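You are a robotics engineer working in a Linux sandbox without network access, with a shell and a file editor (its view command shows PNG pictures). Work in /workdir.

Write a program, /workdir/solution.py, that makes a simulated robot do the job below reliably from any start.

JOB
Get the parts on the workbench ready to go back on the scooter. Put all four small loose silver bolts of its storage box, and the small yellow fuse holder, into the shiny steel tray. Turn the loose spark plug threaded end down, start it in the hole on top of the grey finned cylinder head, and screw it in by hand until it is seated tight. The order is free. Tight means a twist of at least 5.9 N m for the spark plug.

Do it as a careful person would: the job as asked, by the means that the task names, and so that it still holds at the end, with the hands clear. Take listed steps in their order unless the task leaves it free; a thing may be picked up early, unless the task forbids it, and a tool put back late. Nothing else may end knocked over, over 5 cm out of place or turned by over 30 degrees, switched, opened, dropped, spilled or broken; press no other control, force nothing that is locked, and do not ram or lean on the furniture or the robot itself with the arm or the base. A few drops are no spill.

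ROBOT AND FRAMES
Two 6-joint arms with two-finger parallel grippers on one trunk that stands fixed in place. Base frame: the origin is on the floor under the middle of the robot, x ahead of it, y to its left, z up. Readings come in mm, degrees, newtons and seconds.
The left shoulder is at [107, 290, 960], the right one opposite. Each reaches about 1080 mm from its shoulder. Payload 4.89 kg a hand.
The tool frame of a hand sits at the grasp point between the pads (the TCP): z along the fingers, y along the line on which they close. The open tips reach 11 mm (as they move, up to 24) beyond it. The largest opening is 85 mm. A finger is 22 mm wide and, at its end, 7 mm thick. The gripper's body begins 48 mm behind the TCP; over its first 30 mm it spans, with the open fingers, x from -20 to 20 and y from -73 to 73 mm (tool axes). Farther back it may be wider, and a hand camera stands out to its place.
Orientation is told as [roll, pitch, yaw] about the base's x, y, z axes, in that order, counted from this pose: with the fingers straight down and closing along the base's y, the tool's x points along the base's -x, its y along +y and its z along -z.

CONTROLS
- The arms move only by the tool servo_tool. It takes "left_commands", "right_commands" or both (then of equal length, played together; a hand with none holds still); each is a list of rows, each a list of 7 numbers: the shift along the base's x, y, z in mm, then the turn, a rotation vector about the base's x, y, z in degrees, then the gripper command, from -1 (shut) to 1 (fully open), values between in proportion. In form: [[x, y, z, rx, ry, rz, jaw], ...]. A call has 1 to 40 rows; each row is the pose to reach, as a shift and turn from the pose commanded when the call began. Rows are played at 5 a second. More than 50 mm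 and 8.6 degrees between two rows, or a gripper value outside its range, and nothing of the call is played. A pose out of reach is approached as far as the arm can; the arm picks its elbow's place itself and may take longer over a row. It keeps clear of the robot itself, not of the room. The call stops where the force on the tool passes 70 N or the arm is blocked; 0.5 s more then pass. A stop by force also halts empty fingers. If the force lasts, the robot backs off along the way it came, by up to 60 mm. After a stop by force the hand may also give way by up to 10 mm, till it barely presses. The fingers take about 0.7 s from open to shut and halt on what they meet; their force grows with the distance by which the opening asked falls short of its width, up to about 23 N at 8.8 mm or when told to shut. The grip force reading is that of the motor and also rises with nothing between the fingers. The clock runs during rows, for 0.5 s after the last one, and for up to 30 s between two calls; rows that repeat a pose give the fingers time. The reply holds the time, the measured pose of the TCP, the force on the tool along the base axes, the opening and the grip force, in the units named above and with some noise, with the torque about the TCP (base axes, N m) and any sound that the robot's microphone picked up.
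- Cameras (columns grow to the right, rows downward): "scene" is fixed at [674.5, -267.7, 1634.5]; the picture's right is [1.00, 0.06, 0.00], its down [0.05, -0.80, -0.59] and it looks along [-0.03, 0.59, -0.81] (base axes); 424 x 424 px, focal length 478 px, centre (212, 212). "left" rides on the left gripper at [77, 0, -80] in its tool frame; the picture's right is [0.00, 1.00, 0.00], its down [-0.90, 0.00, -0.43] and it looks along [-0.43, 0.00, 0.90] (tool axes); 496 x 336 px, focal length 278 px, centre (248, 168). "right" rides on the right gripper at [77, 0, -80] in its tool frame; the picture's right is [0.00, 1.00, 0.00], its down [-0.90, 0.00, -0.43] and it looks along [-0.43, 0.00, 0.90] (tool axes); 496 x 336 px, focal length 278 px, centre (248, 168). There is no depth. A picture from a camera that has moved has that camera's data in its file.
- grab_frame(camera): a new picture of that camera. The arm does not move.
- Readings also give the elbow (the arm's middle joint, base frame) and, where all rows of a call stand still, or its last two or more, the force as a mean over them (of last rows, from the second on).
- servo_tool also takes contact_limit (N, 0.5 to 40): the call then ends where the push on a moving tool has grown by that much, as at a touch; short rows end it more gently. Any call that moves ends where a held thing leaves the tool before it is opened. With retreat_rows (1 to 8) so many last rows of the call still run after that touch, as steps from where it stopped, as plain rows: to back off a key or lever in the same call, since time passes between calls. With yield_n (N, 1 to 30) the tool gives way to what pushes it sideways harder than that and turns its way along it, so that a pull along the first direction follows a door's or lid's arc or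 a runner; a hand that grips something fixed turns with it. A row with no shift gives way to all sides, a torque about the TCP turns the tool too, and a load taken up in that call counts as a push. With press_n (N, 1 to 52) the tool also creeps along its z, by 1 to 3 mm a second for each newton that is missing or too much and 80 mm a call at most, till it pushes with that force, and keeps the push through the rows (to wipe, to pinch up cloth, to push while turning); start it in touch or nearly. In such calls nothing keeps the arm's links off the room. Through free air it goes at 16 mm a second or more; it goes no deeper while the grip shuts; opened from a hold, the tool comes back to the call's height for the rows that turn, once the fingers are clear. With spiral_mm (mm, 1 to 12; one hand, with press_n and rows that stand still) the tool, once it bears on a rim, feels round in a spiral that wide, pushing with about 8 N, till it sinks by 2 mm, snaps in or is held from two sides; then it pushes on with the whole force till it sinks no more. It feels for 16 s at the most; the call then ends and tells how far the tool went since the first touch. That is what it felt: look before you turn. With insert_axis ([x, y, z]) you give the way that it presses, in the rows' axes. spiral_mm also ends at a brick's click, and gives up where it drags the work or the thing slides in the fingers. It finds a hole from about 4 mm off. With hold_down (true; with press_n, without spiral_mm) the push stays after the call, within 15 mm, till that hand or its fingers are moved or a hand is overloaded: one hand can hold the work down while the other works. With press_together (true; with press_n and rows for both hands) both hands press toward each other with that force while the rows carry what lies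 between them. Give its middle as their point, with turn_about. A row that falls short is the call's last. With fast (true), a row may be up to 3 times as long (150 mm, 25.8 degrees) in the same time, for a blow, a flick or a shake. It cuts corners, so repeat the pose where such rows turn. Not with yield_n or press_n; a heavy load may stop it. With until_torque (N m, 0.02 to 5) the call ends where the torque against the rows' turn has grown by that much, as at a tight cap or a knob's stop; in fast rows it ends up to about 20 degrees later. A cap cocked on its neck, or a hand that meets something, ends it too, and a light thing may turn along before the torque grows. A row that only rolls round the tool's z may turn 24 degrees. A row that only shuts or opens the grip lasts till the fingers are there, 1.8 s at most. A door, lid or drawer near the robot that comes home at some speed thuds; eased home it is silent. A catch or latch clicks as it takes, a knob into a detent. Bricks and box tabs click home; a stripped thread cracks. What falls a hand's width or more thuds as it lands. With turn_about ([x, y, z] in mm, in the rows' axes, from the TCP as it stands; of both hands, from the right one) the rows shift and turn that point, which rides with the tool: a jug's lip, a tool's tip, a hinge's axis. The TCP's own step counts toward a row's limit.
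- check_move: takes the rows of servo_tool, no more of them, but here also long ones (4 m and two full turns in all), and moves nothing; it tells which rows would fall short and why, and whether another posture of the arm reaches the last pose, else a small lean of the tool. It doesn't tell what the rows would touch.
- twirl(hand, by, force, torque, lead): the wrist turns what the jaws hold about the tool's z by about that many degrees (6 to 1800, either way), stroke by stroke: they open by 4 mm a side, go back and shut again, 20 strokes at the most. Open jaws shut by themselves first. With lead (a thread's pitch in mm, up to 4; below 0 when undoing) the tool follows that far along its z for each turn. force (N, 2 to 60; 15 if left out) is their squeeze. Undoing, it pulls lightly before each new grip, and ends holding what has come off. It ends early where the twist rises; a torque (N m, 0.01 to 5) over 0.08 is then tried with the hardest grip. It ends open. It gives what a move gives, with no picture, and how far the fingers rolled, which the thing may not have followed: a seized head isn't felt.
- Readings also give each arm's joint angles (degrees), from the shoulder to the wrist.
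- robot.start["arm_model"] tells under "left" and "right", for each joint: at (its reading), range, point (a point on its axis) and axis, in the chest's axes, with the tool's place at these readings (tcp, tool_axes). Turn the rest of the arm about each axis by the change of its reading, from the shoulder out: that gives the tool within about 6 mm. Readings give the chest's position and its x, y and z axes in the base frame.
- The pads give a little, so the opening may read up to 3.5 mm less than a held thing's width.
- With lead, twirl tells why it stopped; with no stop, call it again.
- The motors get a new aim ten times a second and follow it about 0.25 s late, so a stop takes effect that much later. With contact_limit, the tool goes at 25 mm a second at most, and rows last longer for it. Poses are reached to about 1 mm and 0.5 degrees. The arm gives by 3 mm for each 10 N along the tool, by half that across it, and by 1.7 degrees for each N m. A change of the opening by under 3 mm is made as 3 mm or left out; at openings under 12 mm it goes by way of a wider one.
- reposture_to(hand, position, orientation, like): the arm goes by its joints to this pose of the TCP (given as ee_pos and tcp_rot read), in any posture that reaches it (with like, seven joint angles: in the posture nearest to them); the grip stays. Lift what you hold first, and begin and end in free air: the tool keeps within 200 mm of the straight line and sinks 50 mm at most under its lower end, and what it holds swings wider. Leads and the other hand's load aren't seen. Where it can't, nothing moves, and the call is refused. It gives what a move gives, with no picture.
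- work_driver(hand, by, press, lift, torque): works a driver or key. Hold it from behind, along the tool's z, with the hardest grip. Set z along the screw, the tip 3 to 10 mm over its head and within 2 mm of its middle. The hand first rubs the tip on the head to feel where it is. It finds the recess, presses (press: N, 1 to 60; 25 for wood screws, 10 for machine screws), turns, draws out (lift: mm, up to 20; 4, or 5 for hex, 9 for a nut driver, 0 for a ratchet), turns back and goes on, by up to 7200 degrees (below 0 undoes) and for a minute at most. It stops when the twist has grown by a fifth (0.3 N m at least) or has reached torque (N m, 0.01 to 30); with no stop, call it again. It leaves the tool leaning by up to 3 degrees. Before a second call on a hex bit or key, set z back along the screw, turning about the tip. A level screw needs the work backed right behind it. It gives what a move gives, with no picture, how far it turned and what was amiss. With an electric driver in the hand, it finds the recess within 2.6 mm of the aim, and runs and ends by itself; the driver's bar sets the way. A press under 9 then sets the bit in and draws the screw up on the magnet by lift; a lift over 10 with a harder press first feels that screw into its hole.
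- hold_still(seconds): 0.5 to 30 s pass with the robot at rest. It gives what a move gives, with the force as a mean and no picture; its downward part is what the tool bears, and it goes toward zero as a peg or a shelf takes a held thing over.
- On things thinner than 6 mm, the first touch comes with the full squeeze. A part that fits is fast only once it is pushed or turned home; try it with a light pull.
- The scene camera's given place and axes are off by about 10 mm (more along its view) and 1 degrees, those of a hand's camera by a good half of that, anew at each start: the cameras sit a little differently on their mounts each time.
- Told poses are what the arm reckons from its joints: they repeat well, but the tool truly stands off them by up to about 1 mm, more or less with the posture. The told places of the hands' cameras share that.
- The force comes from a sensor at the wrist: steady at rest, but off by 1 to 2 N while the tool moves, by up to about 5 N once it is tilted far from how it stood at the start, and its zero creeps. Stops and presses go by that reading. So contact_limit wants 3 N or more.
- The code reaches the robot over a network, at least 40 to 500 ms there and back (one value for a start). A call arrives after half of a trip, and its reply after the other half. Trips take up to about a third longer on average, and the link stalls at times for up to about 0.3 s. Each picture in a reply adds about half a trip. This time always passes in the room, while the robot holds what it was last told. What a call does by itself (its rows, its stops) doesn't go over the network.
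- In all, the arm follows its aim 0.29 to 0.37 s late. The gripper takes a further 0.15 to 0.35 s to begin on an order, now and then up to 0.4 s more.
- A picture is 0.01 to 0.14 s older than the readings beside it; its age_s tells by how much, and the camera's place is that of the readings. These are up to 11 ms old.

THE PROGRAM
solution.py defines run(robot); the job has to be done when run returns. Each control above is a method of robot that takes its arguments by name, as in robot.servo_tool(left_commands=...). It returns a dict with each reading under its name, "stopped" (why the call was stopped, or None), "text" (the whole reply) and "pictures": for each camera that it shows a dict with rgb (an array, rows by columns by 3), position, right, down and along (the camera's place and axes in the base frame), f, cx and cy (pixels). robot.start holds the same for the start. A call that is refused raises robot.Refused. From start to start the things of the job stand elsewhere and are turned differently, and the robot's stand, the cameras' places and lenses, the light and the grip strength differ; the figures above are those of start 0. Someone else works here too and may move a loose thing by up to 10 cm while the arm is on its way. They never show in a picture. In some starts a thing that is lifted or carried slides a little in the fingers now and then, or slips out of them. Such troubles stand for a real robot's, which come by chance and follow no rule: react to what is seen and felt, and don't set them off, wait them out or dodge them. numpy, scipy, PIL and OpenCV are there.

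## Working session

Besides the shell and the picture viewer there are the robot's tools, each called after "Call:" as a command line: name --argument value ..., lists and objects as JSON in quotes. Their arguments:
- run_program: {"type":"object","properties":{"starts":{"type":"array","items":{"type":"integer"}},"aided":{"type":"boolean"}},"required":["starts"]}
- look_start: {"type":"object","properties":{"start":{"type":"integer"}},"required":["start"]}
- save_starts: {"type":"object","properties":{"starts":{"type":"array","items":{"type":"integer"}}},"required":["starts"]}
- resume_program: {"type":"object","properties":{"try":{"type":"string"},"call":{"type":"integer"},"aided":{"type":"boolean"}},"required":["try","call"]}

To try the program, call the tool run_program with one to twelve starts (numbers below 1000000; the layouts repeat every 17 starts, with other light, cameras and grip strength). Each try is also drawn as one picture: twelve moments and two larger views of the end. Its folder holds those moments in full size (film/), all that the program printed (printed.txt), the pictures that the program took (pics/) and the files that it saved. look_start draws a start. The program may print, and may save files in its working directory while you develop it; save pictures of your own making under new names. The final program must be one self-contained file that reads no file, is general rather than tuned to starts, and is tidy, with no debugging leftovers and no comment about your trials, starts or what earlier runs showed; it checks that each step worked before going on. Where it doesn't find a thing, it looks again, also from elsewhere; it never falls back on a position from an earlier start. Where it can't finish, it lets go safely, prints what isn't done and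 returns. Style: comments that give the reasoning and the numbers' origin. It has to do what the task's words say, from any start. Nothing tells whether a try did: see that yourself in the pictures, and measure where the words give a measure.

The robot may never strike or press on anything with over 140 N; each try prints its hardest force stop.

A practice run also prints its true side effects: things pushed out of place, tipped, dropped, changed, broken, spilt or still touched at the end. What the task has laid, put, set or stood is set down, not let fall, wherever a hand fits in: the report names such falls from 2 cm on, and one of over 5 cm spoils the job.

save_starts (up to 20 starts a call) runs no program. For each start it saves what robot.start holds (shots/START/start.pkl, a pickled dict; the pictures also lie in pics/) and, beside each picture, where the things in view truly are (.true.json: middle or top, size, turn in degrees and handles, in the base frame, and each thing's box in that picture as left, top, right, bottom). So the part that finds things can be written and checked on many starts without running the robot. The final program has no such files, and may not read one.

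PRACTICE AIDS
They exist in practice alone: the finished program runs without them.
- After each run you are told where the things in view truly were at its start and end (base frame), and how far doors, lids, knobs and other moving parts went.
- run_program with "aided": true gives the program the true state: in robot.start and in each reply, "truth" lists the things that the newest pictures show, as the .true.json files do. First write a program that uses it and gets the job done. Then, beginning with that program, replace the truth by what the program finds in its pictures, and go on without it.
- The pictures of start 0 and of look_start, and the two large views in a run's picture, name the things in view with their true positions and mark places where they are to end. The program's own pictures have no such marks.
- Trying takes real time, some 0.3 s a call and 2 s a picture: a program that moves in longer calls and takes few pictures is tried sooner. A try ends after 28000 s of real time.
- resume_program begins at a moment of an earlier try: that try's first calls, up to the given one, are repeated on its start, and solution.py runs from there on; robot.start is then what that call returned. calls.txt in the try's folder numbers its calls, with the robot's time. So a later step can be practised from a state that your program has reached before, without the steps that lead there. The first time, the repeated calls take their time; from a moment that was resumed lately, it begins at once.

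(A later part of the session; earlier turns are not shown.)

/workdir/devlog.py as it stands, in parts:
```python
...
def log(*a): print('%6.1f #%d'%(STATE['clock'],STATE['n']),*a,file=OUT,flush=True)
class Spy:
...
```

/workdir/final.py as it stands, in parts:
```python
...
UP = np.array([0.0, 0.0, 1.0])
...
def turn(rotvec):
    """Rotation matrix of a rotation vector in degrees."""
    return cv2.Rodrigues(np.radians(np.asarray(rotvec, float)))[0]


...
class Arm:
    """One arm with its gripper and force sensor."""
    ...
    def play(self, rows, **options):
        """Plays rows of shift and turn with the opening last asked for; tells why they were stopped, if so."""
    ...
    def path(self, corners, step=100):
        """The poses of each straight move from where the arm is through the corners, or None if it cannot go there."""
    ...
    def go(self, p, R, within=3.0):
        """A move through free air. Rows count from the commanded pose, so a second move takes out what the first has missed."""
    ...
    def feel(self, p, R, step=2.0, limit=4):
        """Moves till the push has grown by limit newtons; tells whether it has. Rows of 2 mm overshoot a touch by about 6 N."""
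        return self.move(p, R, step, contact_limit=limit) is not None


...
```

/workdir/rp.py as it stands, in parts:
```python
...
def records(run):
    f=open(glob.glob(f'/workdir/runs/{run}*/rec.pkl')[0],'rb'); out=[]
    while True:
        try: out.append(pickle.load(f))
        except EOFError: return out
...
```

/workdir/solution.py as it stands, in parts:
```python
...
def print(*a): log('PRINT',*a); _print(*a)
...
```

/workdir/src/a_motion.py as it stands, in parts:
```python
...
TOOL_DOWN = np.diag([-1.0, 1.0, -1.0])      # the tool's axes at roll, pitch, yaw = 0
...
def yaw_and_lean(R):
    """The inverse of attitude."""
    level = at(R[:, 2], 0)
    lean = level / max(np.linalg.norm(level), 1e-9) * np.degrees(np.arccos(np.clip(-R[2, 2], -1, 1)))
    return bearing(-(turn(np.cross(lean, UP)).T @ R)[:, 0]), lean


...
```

Call:
run_program --starts '[0,13]' --aided true

```text
start 0: the program ran to its end; ended at 1196 s after 647 calls; force stops 0; side effects: none; picture: runs/027_start0/film.png
truly, at the start (base frame, mm): box bolt middle [818.0, 31.0, 807.0], turned -48.0 degrees; parts tray middle [827.0, 163.0, 812.0], turned -45.0 degrees; box bolt middle [740.0, 66.0, 807.0], turned -51.0 degrees; box bolt middle [650.0, 39.0, 811.0], turned 18.0 degrees; box bolt middle [598.0, 143.0, 811.0], turned 109.0 degrees; fuse holder middle [812.0, 321.0, 806.0], turned -2.0 degrees; cylinder head middle [905.0, 368.0, 849.0], turned -45.0 degrees; drive case cover middle [658.0, 473.0, 813.0], turned -45.0 degrees; plug spanner middle [766.0, 635.0, 811.0], turned 45.0 degrees; lid middle [849.0, 792.0, 1015.0], turned -35.0 degrees; spark plug middle [697.0, 245.0, 808.0], turned -45.0 degrees
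truly, at the end (base frame, mm): box bolt middle [842.0, 120.0, 811.0], turned 45.0 degrees; parts tray middle [827.0, 163.0, 812.0], turned -45.0 degrees; box bolt middle [865.0, 144.0, 811.0], turned 44.0 degrees; box bolt middle [843.0, 177.0, 810.0], turned 124.0 degrees; box bolt middle [807.0, 207.0, 815.0], turned 88.0 degrees; fuse holder middle [801.0, 162.0, 810.0], turned -45.0 degrees; cylinder head middle [905.0, 368.0, 849.0], turned -45.0 degrees
truly, parts that move: left bench drawer slides from 0 (shut) to 340 (open) mm: 0 at the start, 0 to 0 on the way, 0 at the end; right bench drawer slides from 0 (shut) to 340 (open) mm: 0 at the start, 0 to 0 on the way, 0 at the end
Trouble: the socket does not go over the plug
Trouble: the socket does not go over the plug
The plug is tight with 8.1 N m.
With the bolt: the fingers closed to 0 mm at [652.  37. 826.]
The job is done.

start 13: the program ran to its end; ended at 1365 s after 746 calls; force stops 0; side effects: plug spanner was pushed out of place; picture: runs/027_start13/film.png
truly, at the start (base frame, mm): box bolt middle [550.0, -307.0, 807.0], turned -93.0 degrees; parts tray middle [650.0, -220.0, 812.0], turned -90.0 degrees; box bolt middle [520.0, -227.0, 807.0], turned -96.0 degrees; box bolt middle [652.0, -5.0, 811.0], turned -148.0 degrees; box bolt middle [523.0, 142.0, 811.0], turned 111.0 degrees; fuse holder middle [451.0, -286.0, 806.0], turned -2.0 degrees; cylinder head middle [850.0, -130.0, 849.0], turned -90.0 degrees; spark plug middle [616.0, -70.0, 808.0], turned -90.0 degrees; drive case cover middle [750.0, 119.0, 813.0], turned -90.0 degrees; 8 mm T-wrench middle [765.0, -402.0, 806.0], turned 0.0 degrees; left bench drawer middle [589.0, -145.0, 670.0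], slid to 0.0 (shut 0.0, open 340.0)
truly, at the end (base frame, mm): box bolt middle [634.0, -260.0, 810.0], turned -141.0 degrees; parts tray middle [650.0, -220.0, 812.0], turned -90.0 degrees; box bolt middle [667.0, -221.0, 810.0], turned -71.0 degrees; box bolt middle [665.0, -262.0, 815.0], turned 178.0 degrees; box bolt middle [665.0, -179.0, 815.0], turned 53.0 degrees; fuse holder middle [630.0, -201.0, 810.0], turned -90.0 degrees; cylinder head middle [850.0, -130.0, 849.0], turned -90.0 degrees
truly, parts that move: left bench drawer slides from 0 (shut) to 340 (open) mm: 0 at the start, 0 to 0 on the way, 0 at the end
Trouble: the right arm has no clear way to [ 849. -130. 1091.]
Trouble: the hand has no room to set the spanner on the plug
Trouble: no spanner is to be seen
Trouble: the hand has no room to set the spanner on the plug
Trouble: the hand has no room to set the spanner on the plug
While laying down: it slipped out of the right hand at [ 756. -499.  900.]
With the bolt: the fingers closed to 0 mm at [ 519. -228.  827.]
With the bolt: the fingers have no room at the bolt
Not done: the plug is not tight
```

```bash
cd /workdir; grep -v "stopped: stopped" runs/027_start0/log.txt | cut -c1-260; echo; grep -v "stopped: stopped" runs/027_start13/log.txt | cut -c1-260 | head -70
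```

```text
  86.2 #65 survey 800.3777904201053 [('head', 'F(1.14 [904.  367.  898.4] 45)'), ('tray', 'F(1.04 [826.  162.5 825.4] 135)'), ('spanner', 'F(1.19 [766.  633.5 811.4] 134)'), ('fuse', 'F(1.00 [794.5 321.  810.4] -1)'), ('plug', 'F(1.13 [697.5 244.5 809.4] 46)')
 136.3 #75 sight_hole (,,) [904.  367.  898.4] -> ([904.9 366.9 897.3],0.2) [0s]
 144.0 #79 examine  plug F(1.13 [697.5 244.5 809.4] 46) -> F(1.19 [698.  245.  809.4] 46) [1s]
 158.8 #85 pick  Opt(8.5 left 30 [680.5 226.9 825.5] yaw -134 lean [31.3 32.4]) (8,13)  -> None [0s]
 178.0 #95 start_thread  [904.9 366.9 898.4] Hold([70.7 -0.6 70.7] [29.5 -0.  52.8]) -> True [0s]
 200.4 #107 plug_top  [904.9 366.9 898.4]  -> 961.8 [0s]
 345.7 #172 plug_top  [904.7 367.5 898.4]  -> 951.8 [0s]
 467.6 #232 find_flats  16.0 -> 120.3 [0s]
 478.9 #238 plug_top  [905.  367.4 898.4]  -> 943.9 [0s]
 478.9 #238 run_down  [904.9 366.9 898.4] -> ([905.  367.4 898.4],120.3) [1s]
 491.5 #245 examine  spanner F(1.19 [766.  633.5 811.4] 134) -> F(1.14 [764.  634.5 811.4] 135) [3s]
 506.1 #253 pick  Opt(2.3 left 35 [780.5 618.1 827.1] yaw -45 lean [-19.9  19.7]) (9,15)  -> None [0s]
 520.6 #260 fit_socket  Hold([91.4 -0.2 40.7] [84.3  0.  56.3]) [905.  367.4 898.4] 120.3 !! Trouble the socket does not go over the plug
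 520.6 #260 PRINT Trouble: the socket does not go over the plug
 537.1 #269 set_down  [780.2 617.4 826.9]  -> True [0s]
 537.1 #269 let_go  -> None [0s]
 624.4 #332 survey 800.3777904201053 [('head', 'F(1.14 [904.  367.  898.4] 45)'), ('standing plug', 'F(1.00 [904.9 366.9 898.4] 0)'), ('tray', 'F(0.97 [825.  162.  825.4] 135)'), ('spanner', 'F(1.19 [764.  632.  811.4] 134)'), ('fuse', 'F(1.02 [795.  321.  810
 658.6 #336 examine  spanner F(1.19 [764.  632.  811.4] 134) -> F(1.15 [762.  633.  811.4] 135) [2s]
 673.9 #345 pick  Opt(2.3 left 35 [778.5 616.6 827.1] yaw -45 lean [-19.9  19.7]) (9,15)  -> None [0s]
 699.6 #358 fit_socket  Hold([91.4 -0.3 40.7] [84.  -0.  56.6]) [905.  367.4 898.4] 120.3 !! Trouble the socket does not go over the plug
 699.6 #358 PRINT Trouble: the socket does not go over the plug
 715.6 #367 set_down  [778.7 616.6 827.3]  -> True [0s]
 715.6 #367 let_go  -> None [0s]
 802.5 #431 survey 800.3777904201053 [('head', 'F(1.14 [904.  367.  898.4] 45)'), ('standing plug', 'F(1.00 [904.9 366.9 898.4] 0)'), ('tray', 'F(1.03 [826.  162.  825.4] 135)'), ('spanner', 'F(1.18 [763.  632.  811.4] 134)'), ('fuse', 'F(1.03 [794.5 321.  810
 840.5 #435 examine  spanner F(1.18 [763.  632.  811.4] 134) -> F(1.16 [761.  633.  811.4] 135) [5s]
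 859.2 #444 pick  Opt(0.0 left 35 [779.3 614.8 826.8] yaw -45 lean [-24.8  24.7]) (9,15)  -> None [0s]
 884.8 #457 fit_socket  Hold([85.7  0.6 51.5] [78.2  0.  66.6]) [905.  367.4 898.4] 120.3 -> 25.7 [1s]
 922.8 #480 lever  [905.  367.4 898.4] 25.7 -> (8.1,13.3) [1s]
 939.1 #487 pull_spanner   Hold([85.7  0.6 51.5] [78.2  0.  66.6]) [905.  367.4 898.4] 13.3 -> None [0s]
 957.3 #497 set_down  [770.8 623.5 826.5]  -> True [1s]
 957.3 #497 lay_spanner  Hold([85.7  0.6 51.5] [78.2  0.  66.6]) F(1.19 [766.  633.5 811.4] 134) -> None [1s]
 957.3 #497 PRINT The plug is tight with 8.1 N m.
 968.4 #504 examine  fuse F(1.03 [794.5 321.  810.4] -2) -> F(1.07 [795.5 320.5 810.4] -1) [2s]
 981.6 #513 pick  Opt(0.0 left 38 [789.5 320.6 826.5] yaw -1 lean [0. 0.]) (4,25)  -> None [0s]
 994.2 #522 set_down  [784.2 178.3 830. ]  6 -> True [0s]
1000.0 #527 examine  tray F(1.03 [826.  162.  825.4] 135) -> F(1.10 [826.  162.  825.4] 135) [7s]
1000.0 #527 stow  fuse F(1.03 [794.5 321.  810.4] -2) ((21,0)) -> None [9s]
1010.6 #531 examine  bolt F(1.00 [818.   29.  809.4] 137) -> F(1.00 [817.7  29.3 809.4] 135) [1s]
1021.2 #538 pick  Opt(0.1 left 36 [817.7  29.3 826.5] yaw -45 lean [0. 0.]) (4,25)  -> None [0s]
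1033.0 #547 set_down  [843.1 120.2 830.4]  6 -> True [0s]
1039.0 #552 examine  tray F(1.10 [826.  162.  825.4] 135) -> F(1.09 [826.  163.  825.4] 135) [6s]
1039.0 #552 stow  bolt F(1.00 [818.   29.  809.4] 137) ((-42,-18),(42,-18),(0,-18),(-21,0),(21,-8)) -> None [7s]
1048.3 #555 examine  bolt F(1.00 [650.3  37.2 809.4] None) -> F(1.00 [651.7  36.5 809.4] None) [1s]
1059.2 #562 pick  Opt(0.0 left 36 [651.7  36.5 826.5] yaw -33 lean [0. 0.]) (4,25)  !! Trouble the fingers closed to 0 mm at [652.  37. 826.]
1059.2 #562 stow  bolt F(1.00 [650.3  37.2 809.4] None) ((-42,-18),(42,-18),(0,-18),(-21,0),(21,-8)) !! Trouble the fingers closed to 0 mm at [652.  37. 826.]
1059.2 #562 PRINT With the bolt: the fingers closed to 0 mm at [652.  37. 826.]
1065.3 #567 examine  bolt F(1.00 [740.6  64.4 809.4] 136) -> F(1.00 [740.3  64.4 809.4] 136) [1s]
1075.9 #574 pick  Opt(0.1 left 36 [740.3  64.4 826.5] yaw -44 lean [0. 0.]) (4,25)  -> None [0s]
1087.8 #583 set_down  [868.3 145.9 830.4]  6 -> True [0s]
1093.8 #588 examine  tray F(1.09 [826.  163.  825.4] 135) -> F(1.10 [826.  162.  825.4] 135) [5s]
1093.8 #588 stow  bolt F(1.00 [740.6  64.4 809.4] 136) ((42,-18),(0,-18),(-21,0),(21,-8)) -> None [7s]
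1102.3 #591 examine  bolt F(1.00 [598.  142.6 809.4] None) -> F(1.00 [600.4 140.5 809.4] None) [0s]
1112.8 #598 pick  Opt(0.0 left 36 [600.4 140.5 826.5] yaw -27 lean [0. 0.]) (4,25)  -> None [0s]
1124.8 #607 set_down  [809.  204.8 829.9]  6 -> True [0s]
1131.7 #613 examine  tray F(1.10 [826.  162.  825.4] 135) -> F(1.09 [827.  162.  825.4] 135) [5s]
1131.7 #613 stow  bolt F(1.00 [598.  142.6 809.4] None) ((0,-18),(-21,0),(21,-8)) -> None [6s]
1150.0 #623 examine  bolt F(1.00 [651.7  36.5 809.4] None) -> F(1.00 [724.9   2.6 809.4] 69) [2s]
1164.7 #631 pick  Opt(0.4 left 36 [724.9   2.6 826.5] yaw -111 lean [0. 0.]) (4,25)  -> None [0s]
1177.3 #640 set_down  [839.9 174.5 830.4]  6 -> True [0s]
1184.0 #644 examine  tray F(1.09 [827.  162.  825.4] 135) -> F(1.10 [827.  162.  825.4] 135) [7s]
1184.0 #644 stow  bolt F(1.00 [651.7  36.5 809.4] None) ((-21,0),(21,-8)) -> None [9s]
1184.0 #644 tidy_up  -> () [40s]
1196.0 #647 PRINT The job is done.
1196.0 #647 END

  81.7 #65 survey 800.4983187291939 [('head', 'F(0.98 [ 848.  -130.   898.5] 0)'), ('tray', 'F(0.95 [ 647.5 -220.   825.5] 90)'), ('spanner', 'F(1.21 [939.5 156.  811.5] 90)'), ('fuse', 'F(0.90 [ 433.5 -285.5  810.5] 3)'), ('plug', 'F(1.07 [615.5 -70.5 809.5] 
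 131.1 #75 sight_hole (,,) [ 848.  -130.   898.5] -> ([ 849.1 -129.6  898.1],0.3) [0s]
 136.1 #78 examine  plug F(1.07 [615.5 -70.5 809.5] 1) -> F(1.17 [616.5 -70.  809.5] 1) [1s]
 152.3 #86 pick  Opt(8.4 right 30 [591.4 -70.4 825.6] yaw -179 lean [45.   0.8]) (8,13)  -> None [0s]
 173.5 #98 start_thread  [ 849.1 -129.6  898.5] Hold([70.6 -0.1 70.8] [29.3 -0.  52.7]) -> True [0s]
 194.4 #110 plug_top  [ 849.1 -129.6  898.5]  -> 961.5 [0s]
 335.2 #175 plug_top  [ 849.5 -130.   898.5]  -> 951.6 [0s]
 448.9 #232 find_flats  16.0 -> 146.2 [0s]
 459.9 #238 plug_top  [ 849.4 -130.   898.5]  -> 943.9 [0s]
 459.9 #238 run_down  [ 849.1 -129.6  898.5] -> ([ 849.4 -130.   898.5],146.2) [1s]
 471.9 #243 examine  spanner F(1.21 [939.5 156.  811.5] 90) -> F(1.18 [940.5 158.  811.5] 90) [3s]
 486.1 #252 pick  Opt(13.0 left 26 [934.1 137.8 832.5] yaw -88 lean [15.5 20.1]) (9,15)  -> None [0s]
 505.9 #262 fit_socket  Hold([96.1  1.8 27.4] [85.9  0.  48.3]) [ 849.4 -130.   898.5] 146.2 -> -64.1 [1s]
 513.2 #265 lever  [ 849.4 -130.   898.5] -64.1 !! Trouble the right arm has no clear way to [ 849. -130. 1091.]
 513.2 #265 PRINT Trouble: the right arm has no clear way to [ 849. -130. 1091.]
 513.2 #265 let_go  -> None [0s]
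 590.1 #326 survey 800.4983187291939 [('head', 'F(0.98 [ 848.  -130.   898.5] 0)'), ('standing plug', 'F(1.00 [ 849.1 -129.6  898.5] 0)'), ('standing spanner', 'F(1.00 [ 849.4 -130.   898.5] 0)'), ('tray', 'F(0.90 [ 648.  -220.   825.5] 90)'), ('spanner', 'F(0
 644.3 #340 examine  spanner F(0.71 [ 760.  -456.   811.5] 93) -> F(0.71 [ 763.  -458.   811.5] 92) [10s]
 661.1 #346 pick  Opt(0.0 right 35 [ 764.1 -483.7  826.9] yaw -88 lean [-1.5 35. ]) (9,15)  -> None [0s]
 661.1 #346 fit_socket  Hold([85.9 -0.2 51.2] [79.4  0.  66.9]) [ 849.4 -130.   898.5] 146.2 !! Trouble the hand has no room to set the spanner on the plug
 661.1 #346 PRINT Trouble: the hand has no room to set the spanner on the plug
 672.9 #356 set_down  [ 764.  -484.   826.5]  -> True [0s]
 672.9 #356 let_go  -> None [0s]
 754.6 #418 survey 800.4983187291939 [('head', 'F(0.98 [ 848.  -130.   898.5] 0)'), ('standing plug', 'F(1.00 [ 849.1 -129.6  898.5] 0)'), ('standing spanner', 'F(1.00 [ 849.4 -130.   898.5] 0)'), ('tray', 'F(1.00 [ 647.5 -220.   825.5] 90)'), ('fuse', 'F(0.94
 754.6 #418 PRINT Trouble: no spanner is to be seen
 754.6 #418 let_go  -> None [0s]
 858.4 #481 survey 800.4983187291939 [('head', 'F(0.98 [ 848.  -130.   898.5] 0)'), ('standing plug', 'F(1.00 [ 849.1 -129.6  898.5] 0)'), ('standing spanner', 'F(1.00 [ 849.4 -130.   898.5] 0)'), ('tray', 'F(0.88 [ 647.5 -220.   825.5] 90)'), ('spanner', 'F(0
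 892.0 #484 examine  spanner F(0.72 [ 758.5 -457.   811.5] 95) -> F(0.73 [ 758.5 -456.   811.5] 95) [5s]
 906.0 #490 pick  Opt(0.0 right 35 [ 760.7 -481.7  826.9] yaw -85 lean [-2.9 34.9]) (9,15)  -> None [0s]
 906.0 #490 fit_socket  Hold([85.5 -0.5 51.8] [78.5  0.  67.6]) [ 849.4 -130.   898.5] 146.2 !! Trouble the hand has no room to set the spanner on the plug
 906.0 #490 PRINT Trouble: the hand has no room to set the spanner on the plug
 916.1 #498 set_down  [ 760.1 -481.8  826.9]  -> True [0s]
 916.1 #498 let_go  -> None [0s]
 997.1 #561 survey 800.4983187291939 [('head', 'F(0.98 [ 848.  -130.   898.5] 0)'), ('standing plug', 'F(1.00 [ 849.1 -129.6  898.5] 0)'), ('standing spanner', 'F(1.00 [ 849.4 -130.   898.5] 0)'), ('tray', 'F(0.93 [ 647.5 -219.5  825.5] 90)'), ('spanner', 'F(0
1076.7 #580 examine  spanner F(0.73 [ 754.5 -456.5  811.5] 95) -> F(0.72 [ 754.5 -455.5  811.5] 96) [22s]
1090.8 #587 pick  Opt(0.0 right 35 [ 757.  -481.1  826.9] yaw -84 lean [-3.4 34.8]) (9,15)  -> None [0s]
1090.8 #587 fit_socket  Hold([85.5  0.1 51.8] [78.   0.  67.8]) [ 849.4 -130.   898.5] 146.2 !! Trouble the hand has no room to set the spanner on the plug
1090.8 #587 PRINT Trouble: the hand has no room to set the spanner on the plug
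1092.0 #588 set_down  [ 756.7 -480.9  827.4]  !! Lost it slipped out of the right hand at [ 756. -499.  900.]
1092.0 #588 PRINT While laying down: it slipped out of the right hand at [ 756. -499.  900.]
1092.0 #588 let_go  -> None [0s]
1099.6 #592 examine  fuse F(0.93 [ 434.  -285.5  810.5] 1) -> F(1.09 [ 433.5 -285.   810.5] -2) [3s]
1110.3 #597 pick  Opt(0.1 right 38 [ 427.5 -284.8  826.6] yaw -2 lean [0. 0.]) (4,25)  -> None [0s]
1124.8 #607 set_down  [ 629.3 -178.6  830.5]  6 -> True [0s]
1135.6 #613 examine  tray F(0.93 [ 647.5 -219.5  825.5] 90) -> F(1.01 [ 648.5 -220.5  825.5] 90) [5s]
1135.6 #613 stow  fuse F(0.93 [ 434.  -285.5  810.5] 1) ((21,0)) -> None [9s]
1144.4 #617 examine  bolt F(1.00 [ 547.6 -308.1  809.5] 89) -> F(1.00 [ 548.3 -308.1  809.5] 89) [1s]
1152.8 #622 pick  Opt(0.4 right 36 [ 548.3 -308.1  826.6] yaw 89 lean [0. 0.]) (4,25)  -> None [0s]
1166.1 #631 set_down  [ 630.4 -262.1  830. ]  6 -> True [0s]
1174.4 #637 examine  tray F(1.01 [ 648.5 -220.5  825.5] 90) -> F(1.01 [ 648.5 -220.5  825.5] 90) [5s]
1174.4 #637 stow  bolt F(1.00 [ 547.6 -308.1  809.5] 89) ((-42,-18),(42,-18),(0,-18),(-21,0),(21,-8)) -> None [6s]
1182.0 #640 examine  bolt F(1.00 [ 518.6 -227.7  809.5] 91) -> F(1.00 [ 518.9 -227.7  809.5] 89) [1s]
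1192.7 #647 pick  Opt(0.3 right 36 [ 518.9 -227.7  826.6] yaw 89 lean [0. 0.]) (4,25)  !! Trouble the fingers closed to 0 mm at [ 519. -228.  827.]
1192.7 #647 stow  bolt F(1.00 [ 518.6 -227.7  809.5] 91) ((-42,-18),(42,-18),(0,-18),(-21,0),(21,-8)) !! Trouble the fingers closed to 0 mm at [ 519. -228.  827.]
1192.7 #647 PRINT With the bolt: the fingers closed to 0 mm at [ 519. -228.  827.]
1199.1 #652 examine  bolt F(1.00 [651.9  -5.6 809.5] None) -> F(1.00 [653.5  -4.  809.5] None) [1s]
1209.2 #659 pick  Opt(0.0 right 36 [653.5  -4.  826.6] yaw 35 lean [0. 0.]) (4,25)  -> None [0s]
1221.2 #668 set_down  [ 666.  -262.3  830.2]  6 -> True [0s]
1228.7 #673 examine  tray F(1.01 [ 648.5 -220.5  825.5] 90) -> F(1.01 [ 648.5 -220.5  825.5] 90) [7s]
1228.7 #673 stow  bolt F(1.00 [651.9  -5.6 809.5] None) ((42,-18),(0,-18),(-21,0),(21,-8)) -> None [8s]
1240.2 #676 examine  bolt F(1.00 [522.9 141.9 809.5] None) -> F(1.00 [523.7 143.8 809.5] 55) [1s]
1250.0 #681 pick  Opt(0.0 right 36 [523.7 143.8 826.6] yaw 55 lean [0. 0.]) (4,25)  -> None [0s]
1262.7 #690 set_down  [ 667.4 -179.1  830.3]  6 -> True [0s]
1270.8 #696 examine  tray F(1.01 [ 648.5 -220.5  825.5] 90) -> F(1.01 [ 648.5 -220.5  825.5] 90) [8s]
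1270.8 #696 stow  bolt F(1.00 [522.9 141.9 809.5] None) ((0,-18),(-21,0),(21,-8)) -> None [9s]
1301.3 #711 examine  bolt F(1.00 [1102.   208.2  809.5] None) -> F(1.00 [1099.   188.8  809.5] 133) [2s]
1301.3 #711 stow  bolt F(1.00 [1102.   208.2  809.5] None) ((0,-18),(-21,0),(21,-8)) !! Trouble the fingers have no room at the bolt
1301.3 #711 PRINT With the bolt: the fingers have no room at the bolt
1322.7 #723 examine  bolt F(1.00 [ 518.9 -227.7  809.5] 89) -> F(1.00 [ 460.5 -198.6  809.5] 50) [2s]
1335.7 #730 pick  Opt(0.1 right 36 [ 460.5 -198.6  826.6] yaw 50 lean [0. 0.]) (4,25)  -> None [0s]
```

View /workdir/runs/027_start0/film.png

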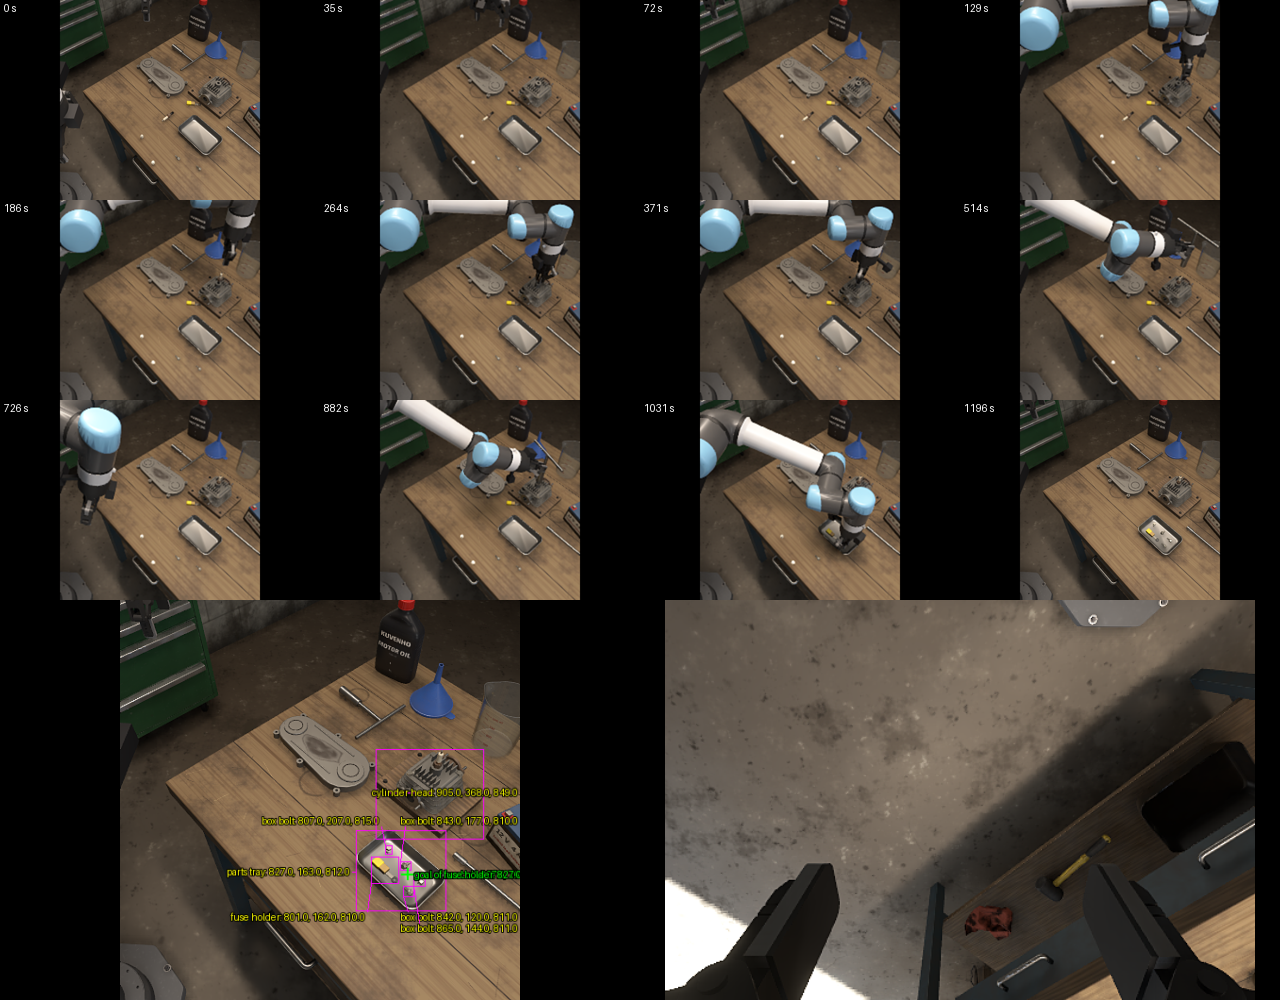

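```bash
cd /workdir; cat > show.py <<'E'
import sys
from rp import *
from a_motion import *
rec=records(sys.argv[1]); a,b=int(sys.argv[2]),int(sys.argv[3])
foot=np.array([float(v) for v in sys.argv[4].split(',')]) if len(sys.argv)>4 else np.zeros(3)
np.set_printoptions(precision=1,suppress=True,linewidth=220)
side='left'
for k in range(max(a-30,0),min(b+1,len(rec))):
    n,arg,r=rec[k]
    for s in('left','right'):
        if s+'_commands' in arg: side=s
    if k<a: continue
    if n=='grab_frame': print(k,'frame',[(t['name'],t['centre'],t.get('yaw'),t.get('tilt')) for t in r.get('truth') or [] if t['name'] in('plug spanner','spark plug')]); continue
    R=Rotation.from_euler('xyz',r[side+'_tcp_rot'],degrees=True).as_matrix()@TOOL_DOWN; p=np.array(r[side+'_ee_pos'])
    rows=arg.get(side+'_commands',[[0]*7]); y,l=yaw_and_lean(R)
    print(k,'%.1f'%r['clock'],side[0],len(rows),np.array(rows[-1]),{x:v for x,v in arg.items() if 'comm' not in x and x!='turn_about'},'p',p+R@foot,'y%.1f'%y,l[:2],'F',np.array(r[side+'_ft_force']),'M',np.round(r[side+'_moment'],2).tolist(),'w',r[side+'_grip_width'],'STOP' if r['stopped'] else '')
E
python show.py 027_start0 253 261 84.3,0,56.3; python show.py 027_start0 345 359 84,0,56.6; python show.py 027_start0 444 490 78.2,0,66.6;  python show.py 027_start13 252 262 85.9,0,48.3
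```

```text
253 506.1 l 1 [-9.  15.6  0.  -0.1  0.1  0.1 -1. ] {} p [699.7 703.8 819.8] y-44.4 [-19.9  19.6] F [-1.  -0.8 -1.9] M [-0.08, -0.17, -0.06] w 12.0 
254 508.7 l 6 [  0.   0. 270.   0.   0.   0.  -1.] {} p [ 699.6  704.2 1089.6] y-44.4 [-19.9  19.7] F [-1.   0.3 -3.3] M [-0.08, -0.17, -0.01] w 11.6 
255 513.5 l 20 [ 118.8 -275.1    0.4  -12.1  -98.8   56.2   -1. ] {} p [ 904.6  367.5 1000.8] y30.3 [56.8 33.4] F [ 0.2  1.5 -2.2] M [-0.22, 0.08, -0.12] w 11.6 
256 514.5 l 1 [  0.4  -0.3 -40.4   0.1  -0.1   0.   -1. ] {} p [905.1 366.9 960.5] y30.3 [56.8 33.4] F [ 0.7  1.5 -1.5] M [-0.26, 0.18, -0.07] w 11.6 
257 515.5 l 1 [-0.2  0.4 -0.1  0.1 -0.1  0.  -1. ] {} p [905.1 367.  960.3] y30.4 [56.8 33.5] F [ 0.8  1.  -1.9] M [-0.2, 0.14, -0.02] w 11.6 
258 518.4 l 23 [ -0.2   0.4 -67.9   0.   -0.1  -0.1  -1. ] {'contact_limit': 6} p [905.  368.8 935.8] y30.3 [57.2 33.8] F [1.2 1.4 1.6] M [-0.23, 0.04, -0.09] w 11.6 STOP
259 519.6 l 1 [0 0 0 0 0 0 0] {'seconds': 0.5} p [905.  368.7 935.8] y30.2 [57.2 33.7] F [1.3 1.5 2.1] M [-0.23, 0.09, -0.08] w 11.6 
260 520.6 l 1 [ 0.6 -0.8 24.7 -0.3  0.3  0.1 -1. ] {} p [904.7 366.2 958.9] y30.2 [56.5 33.1] F [ 1.   1.6 -2.6] M [-0.2, 0.1, -0.09] w 11.6 
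261 522.1 l 1 [ 0.   0.  39.9  0.  -0.  -0.  -1. ] {} p [904.7 366.6 999.8] y30.3 [56.6 33.2] F [ 0.7  1.5 -2.3] M [-0.23, 0.09, -0.1] w 11.6 
345 673.9 l 1 [-9.  15.6  0.   0.1 -0.1  0.1 -1. ] {} p [697.4 703.  818.7] y-44.7 [-19.6  19.7] F [ 0.1 -0.7 -1.5] M [-0.1, -0.05, -0.01] w 12.0 
346 676.3 l 6 [  0.   0. 270.  -0.  -0.  -0.  -1.] {} p [ 697.5  703.8 1089.1] y-44.8 [-19.7  19.9] F [-0.3 -0.3 -2.9] M [0.0, -0.08, -0.03] w 11.6 
347 681.1 l 20 [ 121.1 -274.4    0.   -12.7  -98.7   56.2   -1. ] {} p [ 904.7  366.5 1000.1] y30.2 [56.8 33. ] F [ 0.6  1.6 -2.4] M [-0.22, 0.11, -0.12] w 11.6 
348 682.1 l 1 [  0.    0.4 -39.8   0.3  -0.2   0.   -1. ] {} p [906.2 367.5 960.5] y30.1 [57.1 33.5] F [ 0.4  0.8 -2.3] M [-0.18, 0.07, -0.04] w 11.6 
349 683.0 l 1 [-1.   0.2 -0.1 -0.2  0.1 -0.  -1. ] {} p [904.9 368.1 960.4] y30.0 [57.2 33.4] F [ 0.7  0.9 -2.1] M [-0.2, 0.14, -0.03] w 11.6 
350 684.0 l 1 [ 0.4 -0.4  0.  -0.2  0.1  0.1 -1. ] {} p [905.3 366.6 959.6] y30.3 [57. 33.] F [ 0.6  1.5 -2.2] M [-0.22, 0.12, -0.11] w 11.6 
351 685.0 l 1 [-0.1  0.1  0.7  0.4  0.1  0.1 -1. ] {} p [904.6 367.5 960.8] y30.0 [57.  33.3] F [ 0.5  1.2 -1.7] M [-0.22, 0.18, -0.06] w 11.6 
352 689.9 l 23 [  0.4   0.  -68.5  -0.1  -0.    0.1  -1. ] {'contact_limit': 6} p [905.6 367.7 908. ] y30.0 [57.1 33.5] F [0.4 1.2 1.7] M [-0.23, 0.1, -0.09] w 11.6 STOP
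353 691.0 l 1 [0 0 0 0 0 0 0] {'seconds': 0.5} p [905.4 367.8 907.9] y30.1 [57.2 33.5] F [1.3 1.3 1.1] M [-0.25, 0.05, -0.1] w 11.6 
354 692.8 l 5 [ 0.  0.  0.  0.  0.  5. -1.] {'press_n': 5, 'insert_axis': [0, 0, -1]} p [905.4 367.6 908. ] y35.4 [53.9 38.6] F [0.5 0.6 1.5] M [-0.24, 0.05, -0.09] w 11.6 
355 694.6 l 5 [  0.   0.   0.   0.   0. -10.  -1.] {'press_n': 5, 'insert_axis': [0, 0, -1]} p [905.1 367.8 908.1] y25.2 [59.6 28.5] F [0.3 1.7 1.2] M [-0.11, 0.06, -0.07] w 11.6 
356 696.4 l 5 [ 0.  0.  0.  0.  0. 15. -1.] {'press_n': 5, 'insert_axis': [0, 0, -1]} p [905.1 367.6 908. ] y40.5 [50.2 43.3] F [0.6 1.8 3.3] M [-0.1, -0.18, -0.17] w 11.6 
357 698.2 l 5 [  0.   0.   0.   0.   0. -20.  -1.] {'press_n': 5, 'insert_axis': [0, 0, -1]} p [905.1 367.6 907.9] y20.0 [62.  23.2] F [0.2 1.4 4.3] M [-0.21, 0.11, -0.15] w 11.6 
358 699.6 l 3 [ 1.4 -2.4 52.5 -0.3  0.1  9.9 -1. ] {} p [904.7 367.7 959.2] y30.2 [56.9 33. ] F [ 0.4  1.4 -2.1] M [-0.23, 0.1, -0.14] w 11.6 
359 700.9 l 1 [ 0.   0.  40.3 -0.  -0.   0.  -1. ] {} p [904.9 367.5 999.5] y30.2 [56.9 33. ] F [ 0.5  1.6 -2.7] M [-0.2, 0.03, -0.13] w 11.6 
444 859.2 l 1 [-9.  15.6  0.   0.1 -0.4  0.2 -1. ] {} p [697.8 702.6 819.4] y-44.9 [-24.6  24.6] F [-1.2 -0.3 -2.8] M [0.0, -0.21, -0.06] w 12.0 
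445 862.1 l 6 [  0.   0. 270.  -0.  -0.   0.  -1.] {} p [ 697.8  703.3 1089. ] y-44.9 [-24.7  24.6] F [-0.4  0.  -3.5] M [-0.02, -0.07, -0.01] w 12.0 
446 863.3 l 1 [-9.7 -3.5 10.4  0.1 -0.1 -0.1 -1. ] {} p [ 688.5  699.  1099.9] y-44.9 [-24.6  24.6] F [-0.8  0.1 -2.9] M [-0.1, -0.17, -0.04] w 12.0 
447 867.9 l 19 [ 129.4 -267.4   -0.5  -13.   -98.6   57.    -1. ] {} p [ 905.1  367.4 1008. ] y30.6 [51.  29.5] F [ 0.   1.1 -2.2] M [-0.23, 0.07, -0.1] w 12.0 
448 869.0 l 2 [ -0.1  -0.3 -47.7   0.1  -0.    0.   -1. ] {} p [905.1 367.4 960.7] y30.5 [51.  29.4] F [ 0.3  1.8 -1.7] M [-0.3, 0.15, -0.14] w 12.0 
449 870.2 l 1 [-0.1 -0.3 -0.4  0.1 -0.   0.1 -1. ] {} p [905.2 367.6 959.5] y30.4 [51.4 29.8] F [ 0.5  0.8 -2.4] M [-0.2, 0.07, -0.02] w 12.0 
450 871.2 l 1 [ 0.3  0.3  1.  -0.3  0.3  0.1 -1. ] {} p [905.  367.2 961.1] y30.9 [50.6 29.8] F [ 0.3  0.9 -2.7] M [-0.19, 0.02, -0.06] w 12.0 
451 872.1 l 1 [-0.5 -0.  -0.8  0.2 -0.2 -0.3 -1. ] {} p [904.9 367.1 960.5] y30.5 [51.2 29.3] F [ 0.3  0.6 -2.6] M [-0.13, 0.04, -0.03] w 12.0 
452 877.0 l 23 [  0.4  -0.2 -68.1   0.2   0.1   0.2  -1. ] {'contact_limit': 6} p [905.2 368.3 907.7] y30.3 [51.3 29.8] F [1.6 0.9 1.5] M [-0.16, 0.06, 0.0] w 12.0 STOP
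453 878.2 l 1 [0 0 0 0 0 0 0] {'seconds': 0.5} p [905.1 368.2 907.7] y30.3 [51.3 29.7] F [1.6 0.8 1.4] M [-0.14, 0.06, 0.05] w 12.0 
454 880.0 l 5 [ 0.  0.  0.  0.  0.  5. -1.] {'press_n': 5, 'insert_axis': [0, 0, -1]} p [904.6 367.1 905.6] y35.2 [48.3 34.3] F [0.  1.3 2.5] M [-0.18, 0.05, -0.14] w 12.0 
455 881.8 l 5 [  0.   0.   0.   0.   0. -10.  -1.] {'press_n': 5, 'insert_axis': [0, 0, -1]} p [904.7 367.6 902.6] y26.0 [53.2 25.5] F [ 0.8 -0.2  1.4] M [-0.23, 0.09, 0.01] w 12.0 
456 883.6 l 1 [ 0.   0.   0.   0.   0.   0.  -0.1] {} p [904.8 367.6 902.6] y26.1 [53.2 25.6] F [0.7 0.9 0.8] M [-0.16, 0.11, -0.04] w 40.4 
457 884.8 l 2 [-54.1 -26.   36.1  -0.    0.   -0.   -0.1] {} p [850.9 341.2 937.2] y25.5 [53.4 25. ] F [0.6 1.  0.3] M [-0.14, 0.05, -0.03] w 40.4 
458 887.5 l 2 [ 0.  0. 80. -0.  0.  0.  1.] {} p [ 850.5  341.5 1017.6] y25.6 [53.5 25.2] F [0.7 1.5 0.4] M [-0.2, 0.06, -0.12] w 84.8 
459 890.5 l 11 [ 70.1  32.7  -0.4 -44.   33.1  26.9   1. ] {} p [ 881.5  297.8 1046.4] y60.6 [12.  -0.6] F [-0.4  0.4  1.2] M [-0.12, -0.03, 0.01] w 84.8 
460 891.5 l 1 [ -0.3   0.7 -27.4  -0.1   0.    0.1   1. ] {} p [ 881.   298.8 1018.7] y60.6 [12.  -0.6] F [0.  0.8 1.1] M [-0.14, 0.03, -0.02] w 84.8 
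461 892.5 l 1 [ 0.2 -0.3  0.3 -0.1  0.   0.1  1. ] {} p [ 881.   298.9 1018.5] y60.6 [12.  -0.6] F [-0.1  0.5  1.5] M [-0.11, 0.03, 0.01] w 84.8 
462 893.5 l 1 [ 0.2 -0.4  0.5 -0.1  0.   0.1  1. ] {} p [ 881.9  298.3 1020.1] y61.1 [12.1 -1. ] F [0.8 0.5 0.9] M [-0.11, 0.13, -0.04] w 84.8 
463 894.5 l 1 [ 0.  -0.6 -0.5  0.4  0.1 -0.4  1. ] {} p [ 881.   297.7 1019.3] y60.6 [11.5 -0.7] F [0.1 0.6 1.1] M [-0.12, 0.03, -0.03] w 84.8 
464 897.3 l 10 [ -0.4   0.7 -45.   -0.1  -0.5   0.1   1. ] {'contact_limit': 4} p [881.5 298.  974.3] y60.6 [12.  -0.6] F [0.4 0.1 1.5] M [-0.04, 0.12, 0.0] w 84.8 
465 898.4 l 1 [0 0 0 0 0 0 0] {'seconds': 0.5} p [881.5 298.  974.5] y60.6 [12.  -0.6] F [0.7 0.6 1.2] M [-0.1, 0.13, -0.02] w 84.8 
466 900.0 l 4 [ 0.  0.  0.  0.  0. -3.  1.] {} p [877.9 299.4 974.5] y57.6 [11.9 -1.3] F [-0.2  0.1  0.9] M [-0.03, 0.02, 0.0] w 84.8 
467 901.6 l 4 [ 0.  0.  0.  0.  0. -3.  1.] {} p [874.5 301.  974.5] y54.6 [11.9 -1.9] F [0.3 0.1 0.6] M [-0.04, 0.07, 0.0] w 84.8 
468 903.2 l 4 [ 0.  0.  0.  0.  0. -3.  1.] {} p [870.9 302.8 973.6] y51.6 [11.8 -2.5] F [-0.1  0.7  0.7] M [-0.14, 0.02, -0.02] w 84.8 
469 904.8 l 4 [ 0.  0.  0.  0.  0. -3.  1.] {} p [868.  304.4 973.8] y49.0 [11.6 -3. ] F [-0.1  0.6  1.1] M [-0.09, -0.01, 0.0] w 84.8 
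470 906.4 l 4 [ 0.  0.  0.  0.  0. -3.  1.] {} p [865.4 306.3 973.8] y46.4 [11.5 -3.5] F [0.6 0.4 1.6] M [-0.1, 0.1, 0.28] w 84.8 
471 908.0 l 4 [ 0.  0.  0.  0.  0. -3.  1.] {} p [864.  307.3 974. ] y45.1 [11.4 -3.8] F [-0.5 -0.5  0.8] M [-0.06, 0.05, 1.4] w 84.8 
472 909.5 l 4 [ 0.  0.  0.  0.  0. -3.  1.] {} p [862.3 308.4 974. ] y43.5 [11.3 -4.1] F [-0.1 -1.   0.5] M [-0.11, 0.14, 2.13] w 84.8 
473 911.1 l 4 [ 0.  0.  0.  0.  0. -3.  1.] {} p [860.5 309.7 974.2] y41.8 [11.1 -4.5] F [-0.4 -2.   0.7] M [-0.13, 0.13, 2.95] w 84.8 
474 912.7 l 4 [ 0.  0.  0.  0.  0. -3.  1.] {} p [859.  310.9 974.1] y40.3 [10.9 -5. ] F [-0.5 -3.5  1.1] M [-0.09, 0.13, 3.77] w 84.8 
475 914.3 l 4 [ 0.  0.  0.  0.  0. -3.  1.] {} p [858.  311.9 973.7] y39.0 [11.1 -5.2] F [-1.  -2.5  0.7] M [-0.04, 0.18, 4.48] w 85.2 
476 915.9 l 4 [ 0.  0.  0.  0.  0. -3.  1.] {} p [855.6 314.2 973.5] y36.4 [11.  -5.8] F [-0.2 -4.8 -1.8] M [-0.22, 0.1, 6.24] w 85.6 
477 917.5 l 4 [ 0.   0.   0.   0.   0.  -1.5  1. ] {} p [854.5 315.6 973.2] y35.0 [11.  -5.9] F [-0.3 -5.3 -1.9] M [-0.42, 0.02, 7.12] w 85.6 
478 919.0 l 4 [ 0.   0.   0.   0.   0.  -1.5  1. ] {} p [853.6 316.9 972.9] y33.4 [11.2 -6.1] F [-0.3 -6.2 -1.6] M [-0.47, 0.11, 8.05] w 85.6 
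479 921.6 l 9 [ 0.  0.  0.  0.  0. 27.  1.] {} p [871.1 302.  974. ] y51.8 [12.  -2.8] F [0.3 0.6 0.9] M [-0.1, 0.06, -0.03] w 84.8 
480 922.8 l 2 [ 0.1  0.6 45.2  0.   0.   0.   1. ] {} p [ 870.9  303.2 1018.9] y51.7 [11.9 -2.8] F [0.1 0.4 1. ] M [-0.08, 0.04, -0.02] w 84.8 
481 924.5 l 1 [ 0.   0.  25.6 -0.  -0.  -0.  -0.1] {} p [ 870.9  303.2 1044.7] y51.7 [11.9 -2.8] F [0.3 0.7 1.2] M [-0.12, 0.07, -0.02] w 40.0 
482 927.5 l 11 [-124.9  -29.2   -0.2   37.4  -40.4  -29.6   -0.1] {} p [ 796.6  342.6 1015.2] y13.6 [57.6 13.5] F [1.  1.7 1. ] M [-0.22, 0.15, -0.17] w 40.0 
483 928.7 l 2 [  0.2  -0.5 -49.8  -0.1   0.2  -0.   -0.1] {} p [797.  341.9 965.9] y13.7 [57.6 13.6] F [1.1 1.4 1.3] M [-0.18, 0.23, -0.12] w 40.0 
484 930.1 l 3 [ 74.9  17.9 -46.9  -0.1   0.2  -0.1  -0.1] {} p [871.1 359.6 919.2] y13.6 [57.1 13.5] F [0.6 1.7 1.3] M [-0.22, 0.17, -0.18] w 40.0 
485 932.5 l 6 [ 33.3   7.8 -20.9  -0.   -0.3  -0.1  -0.1] {'contact_limit': 5} p [904.5 367.2 897.5] y13.6 [57.1 13.5] F [0.9 1.4 1.5] M [-0.22, 0.21, -0.12] w 40.0 
486 934.1 l 1 [ 0.  0.  0.  0.  0.  0. -1.] {} p [905.3 367.3 897.6] y13.7 [57.6 13.6] F [0.6 1.1 1.5] M [-0.22, 0.18, -0.14] w 12.0 
487 939.1 l 21 [-0.   0.3 62.8 -0.1  0.2 -0.1 -1. ] {'contact_limit': 20} p [904.9 367.6 960.3] y13.2 [57.3 13. ] F [ 0.9  1.3 -2. ] M [-0.19, 0.22, -0.13] w 12.0 
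488 941.6 l 2 [ 0.   0.  46.8  0.  -0.   0.  -1. ] {} p [ 904.3  367.5 1007.2] y13.2 [57.2 13. ] F [ 0.6  1.7 -2.1] M [-0.21, 0.19, -0.2] w 12.0 
489 946.0 l 18 [-127.1  256.3   -0.1   27.6   93.1  -44.7   -1. ] {} p [ 689.8  693.7 1099.4] y-45.6 [-24.1  25. ] F [-0.6 -0.7 -2.9] M [0.0, -0.14, -0.06] w 12.0 
490 947.0 l 1 [  9.6   2.9 -11.1   0.1   0.3   0.   -1. ] {} p [ 698.8  696.8 1089.3] y-45.5 [-24.7  25.5] F [-0.5 -0.6 -2.6] M [-0.03, -0.12, -0.04] w 12.0 
252 486.1 l 1 [ 0.  18.   0.   0.1 -0.2  0.1 -1. ] {} p [939.1 253.8 819.6] y-87.6 [15.8 20.3] F [ 0.4 -1.2 -3.4] M [0.16, 0.05, 0.05] w 12.2 
253 488.1 l 4 [  0.   0. 150.  -0.   0.   0.  -1.] {} p [939.  253.7 970. ] y-87.5 [15.7 20.3] F [ 0.  -1.2 -3.5] M [0.16, -0.01, 0.01] w 12.2 
254 489.7 l 4 [-105.2   31.8  109.5    0.    -0.1   -0.    -1. ] {} p [ 834.4  285.4 1078.8] y-87.6 [15.8 20.3] F [ 0.  -1.3 -3.3] M [0.17, 0.01, 0.03] w 12.2 
255 493.8 l 16 [   6.2 -300.1    0.8  -92.6  -21.    19.9   -1. ] {} p [ 849.5 -129.6  999.3] y-47.5 [ 48.9 -55.2] F [-2.1 -3.9 -3.8] M [0.14, -0.07, 0.68] w 11.5 
256 494.7 l 1 [ -0.3   0.1 -39.   -0.4  -0.1   0.3  -1. ] {} p [ 849.1 -130.5  961. ] y-46.9 [ 49.8 -55.2] F [-2.4 -3.9 -3.9] M [0.13, -0.12, 0.74] w 11.5 
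257 495.7 l 1 [ 0.8  0.2 -0.4  0.2  0.2 -0.3 -1. ] {} p [ 849.8 -130.   960.2] y-47.4 [ 49.2 -55.6] F [-2.1 -4.1 -3.6] M [0.18, -0.05, 0.72] w 11.5 
258 496.7 l 1 [-0.3 -0.3  0.3  0.1  0.1  0.2 -1. ] {} p [ 850.  -129.9  960.5] y-46.9 [ 49.7 -55.1] F [-2.2 -4.  -3.8] M [0.15, -0.09, 0.72] w 11.5 
259 502.2 l 23 [ -0.4  -0.2 -68.    0.    0.1  -0.3  -1. ] {'contact_limit': 6} p [ 849.6 -130.4  897.5] y-47.4 [ 49.2 -55.5] F [-1.6 -4.1 -0.6] M [0.07, -0.21, 0.68] w 11.5 STOP
260 503.3 l 1 [0 0 0 0 0 0 0] {'seconds': 0.5} p [ 849.5 -130.4  897.5] y-47.4 [ 49.2 -55.5] F [-1.7 -3.9 -0.8] M [0.09, -0.22, 0.7] w 11.5 
261 504.7 l 1 [ 0.   0.   0.   0.   0.   0.  -0.1] {} p [ 848.3 -130.2  897.4] y-47.1 [ 48.7 -55.3] F [-2.1 -3.8 -0.7] M [0.12, -0.12, 0.69] w 40.3 
262 505.9 l 2 [-44.4  50.4  19.7   0.    0.   -0.   -0.1] {} p [803.7 -80.2 916.7] y-46.9 [ 49.2 -55.2] F [-2.2 -3.9 -1.2] M [0.08, -0.18, 0.69] w 40.3 
```

```bash
cd /workdir; sed -n 255,260p runs/027_start0/calls.txt | cut -c1-150; cat > solution.py <<'E'
import sys; sys.path.insert(0,'/workdir')
from devlog import *
from i_job import *
def run(robot):
    robot=Spy(robot); arm=Arm(robot,'left'); arm.opening=0
    foot=np.array([84.3,0,56.3]); F=lambda:arm.p+arm.R@foot
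    p0,R0=arm.p.copy(),arm.R.copy(); log('start',F(),arm.width)
    try:
      for dx,dy,da in ((0,0,0),(0,0,0),(3,0,0),(0,3,0),(-3,0,3),(0,-3,-3),(0,0,0)):
        R=turn(da*UP)@R0; top=np.array([905+dx,367.4+dy,960]); arm.go(top-R@foot,R,within=0.8)
        arm.feel(top-68*UP-R@foot,R,step=3,limit=6); log('try',dx,dy,da,'->',F())
        for k in range(4):
            if F()[2]<902: break
            arm.play([np.zeros(6)]*2,press_n=8,insert_axis=[0,0,-1],spiral_mm=6 if F()[2]>920 else 3)
            log('   spiral',F(),yaw_and_lean(arm.R)[0],arm.force,STATE['rep']['text'][:330].replace('\n',' | '))
        t=robot.grab_frame(camera='scene'); log([(x['centre'],x['yaw'],x['tilt']) for x in t['truth'] if x['name']=='plug spanner'])
        arm.go(arm.p+(960-F()[2])*UP,arm.R)
    except Exception: log(traceback.format_exc())
E
```

```text
255 513.5 s servo_tool
256 514.5 s servo_tool
257 515.5 s servo_tool
258 518.4 s servo_tool
259 519.6 s hold_still
260 520.6 s servo_tool
```

Call:
resume_program --try "027_start0" --call 257 --aided true

```text
start 0: the program ran to its end; ended at 673 s after 43 calls; force stops 0; side effects: plug spanner was pushed out of place; plug spanner is still touched; picture: runs/028_start0/film.png
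truly, at the start (base frame, mm): box bolt middle [818.0, 31.0, 807.0], turned -48.0 degrees; parts tray middle [827.0, 163.0, 812.0], turned -45.0 degrees; box bolt middle [740.0, 66.0, 807.0], turned -51.0 degrees; box bolt middle [650.0, 39.0, 811.0], turned 18.0 degrees; box bolt middle [598.0, 143.0, 811.0], turned 109.0 degrees; fuse holder middle [812.0, 321.0, 806.0], turned -2.0 degrees; cylinder head middle [905.0, 368.0, 849.0], turned -45.0 degrees; drive case cover middle [658.0, 473.0, 813.0], turned -45.0 degrees; plug spanner middle [766.0, 635.0, 811.0], turned 45.0 degrees; lid middle [849.0, 792.0, 1015.0], turned -35.0 degrees; spark plug middle [697.0, 245.0, 808.0], turned -45.0 degrees
truly, at the end (base frame, mm): box bolt middle [818.0, 31.0, 807.0], turned -48.0 degrees; parts tray middle [827.0, 163.0, 812.0], turned -45.0 degrees; box bolt middle [740.0, 66.0, 807.0], turned -51.0 degrees; box bolt middle [650.0, 39.0, 811.0], turned 18.0 degrees; box bolt middle [598.0, 143.0, 811.0], turned 109.0 degrees; fuse holder middle [812.0, 321.0, 806.0], turned -2.0 degrees; cylinder head middle [905.0, 368.0, 849.0], turned -45.0 degrees; plug spanner middle [907.0, 369.0, 1046.0], turned 135.0 degrees; spark plug middle [905.0, 368.0, 912.0], turned 120.0 degrees; scooter battery middle [1075.0, 226.0, 850.0], turned 30.0 degrees; measuring jug middle [1089.0, 523.0, 872.0], turned -45.0 degrees; drive case cover middle [658.0, 473.0, 813.0], turned -45.0 degrees; funnel middle [948.0, 665.0, 862.0], turned -45.0 degrees; 8 mm T-wrench middle [1038.0, 115.0, 806.0], turned 45.0 degrees; lid middle [849.0, 792.0, 1015.0], turned -35.0 degrees
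truly, parts that move: left bench drawer slides from 0 (shut) to 340 (open) mm: 0 at the start, 0 to 0 on the way, 0 at the end
```

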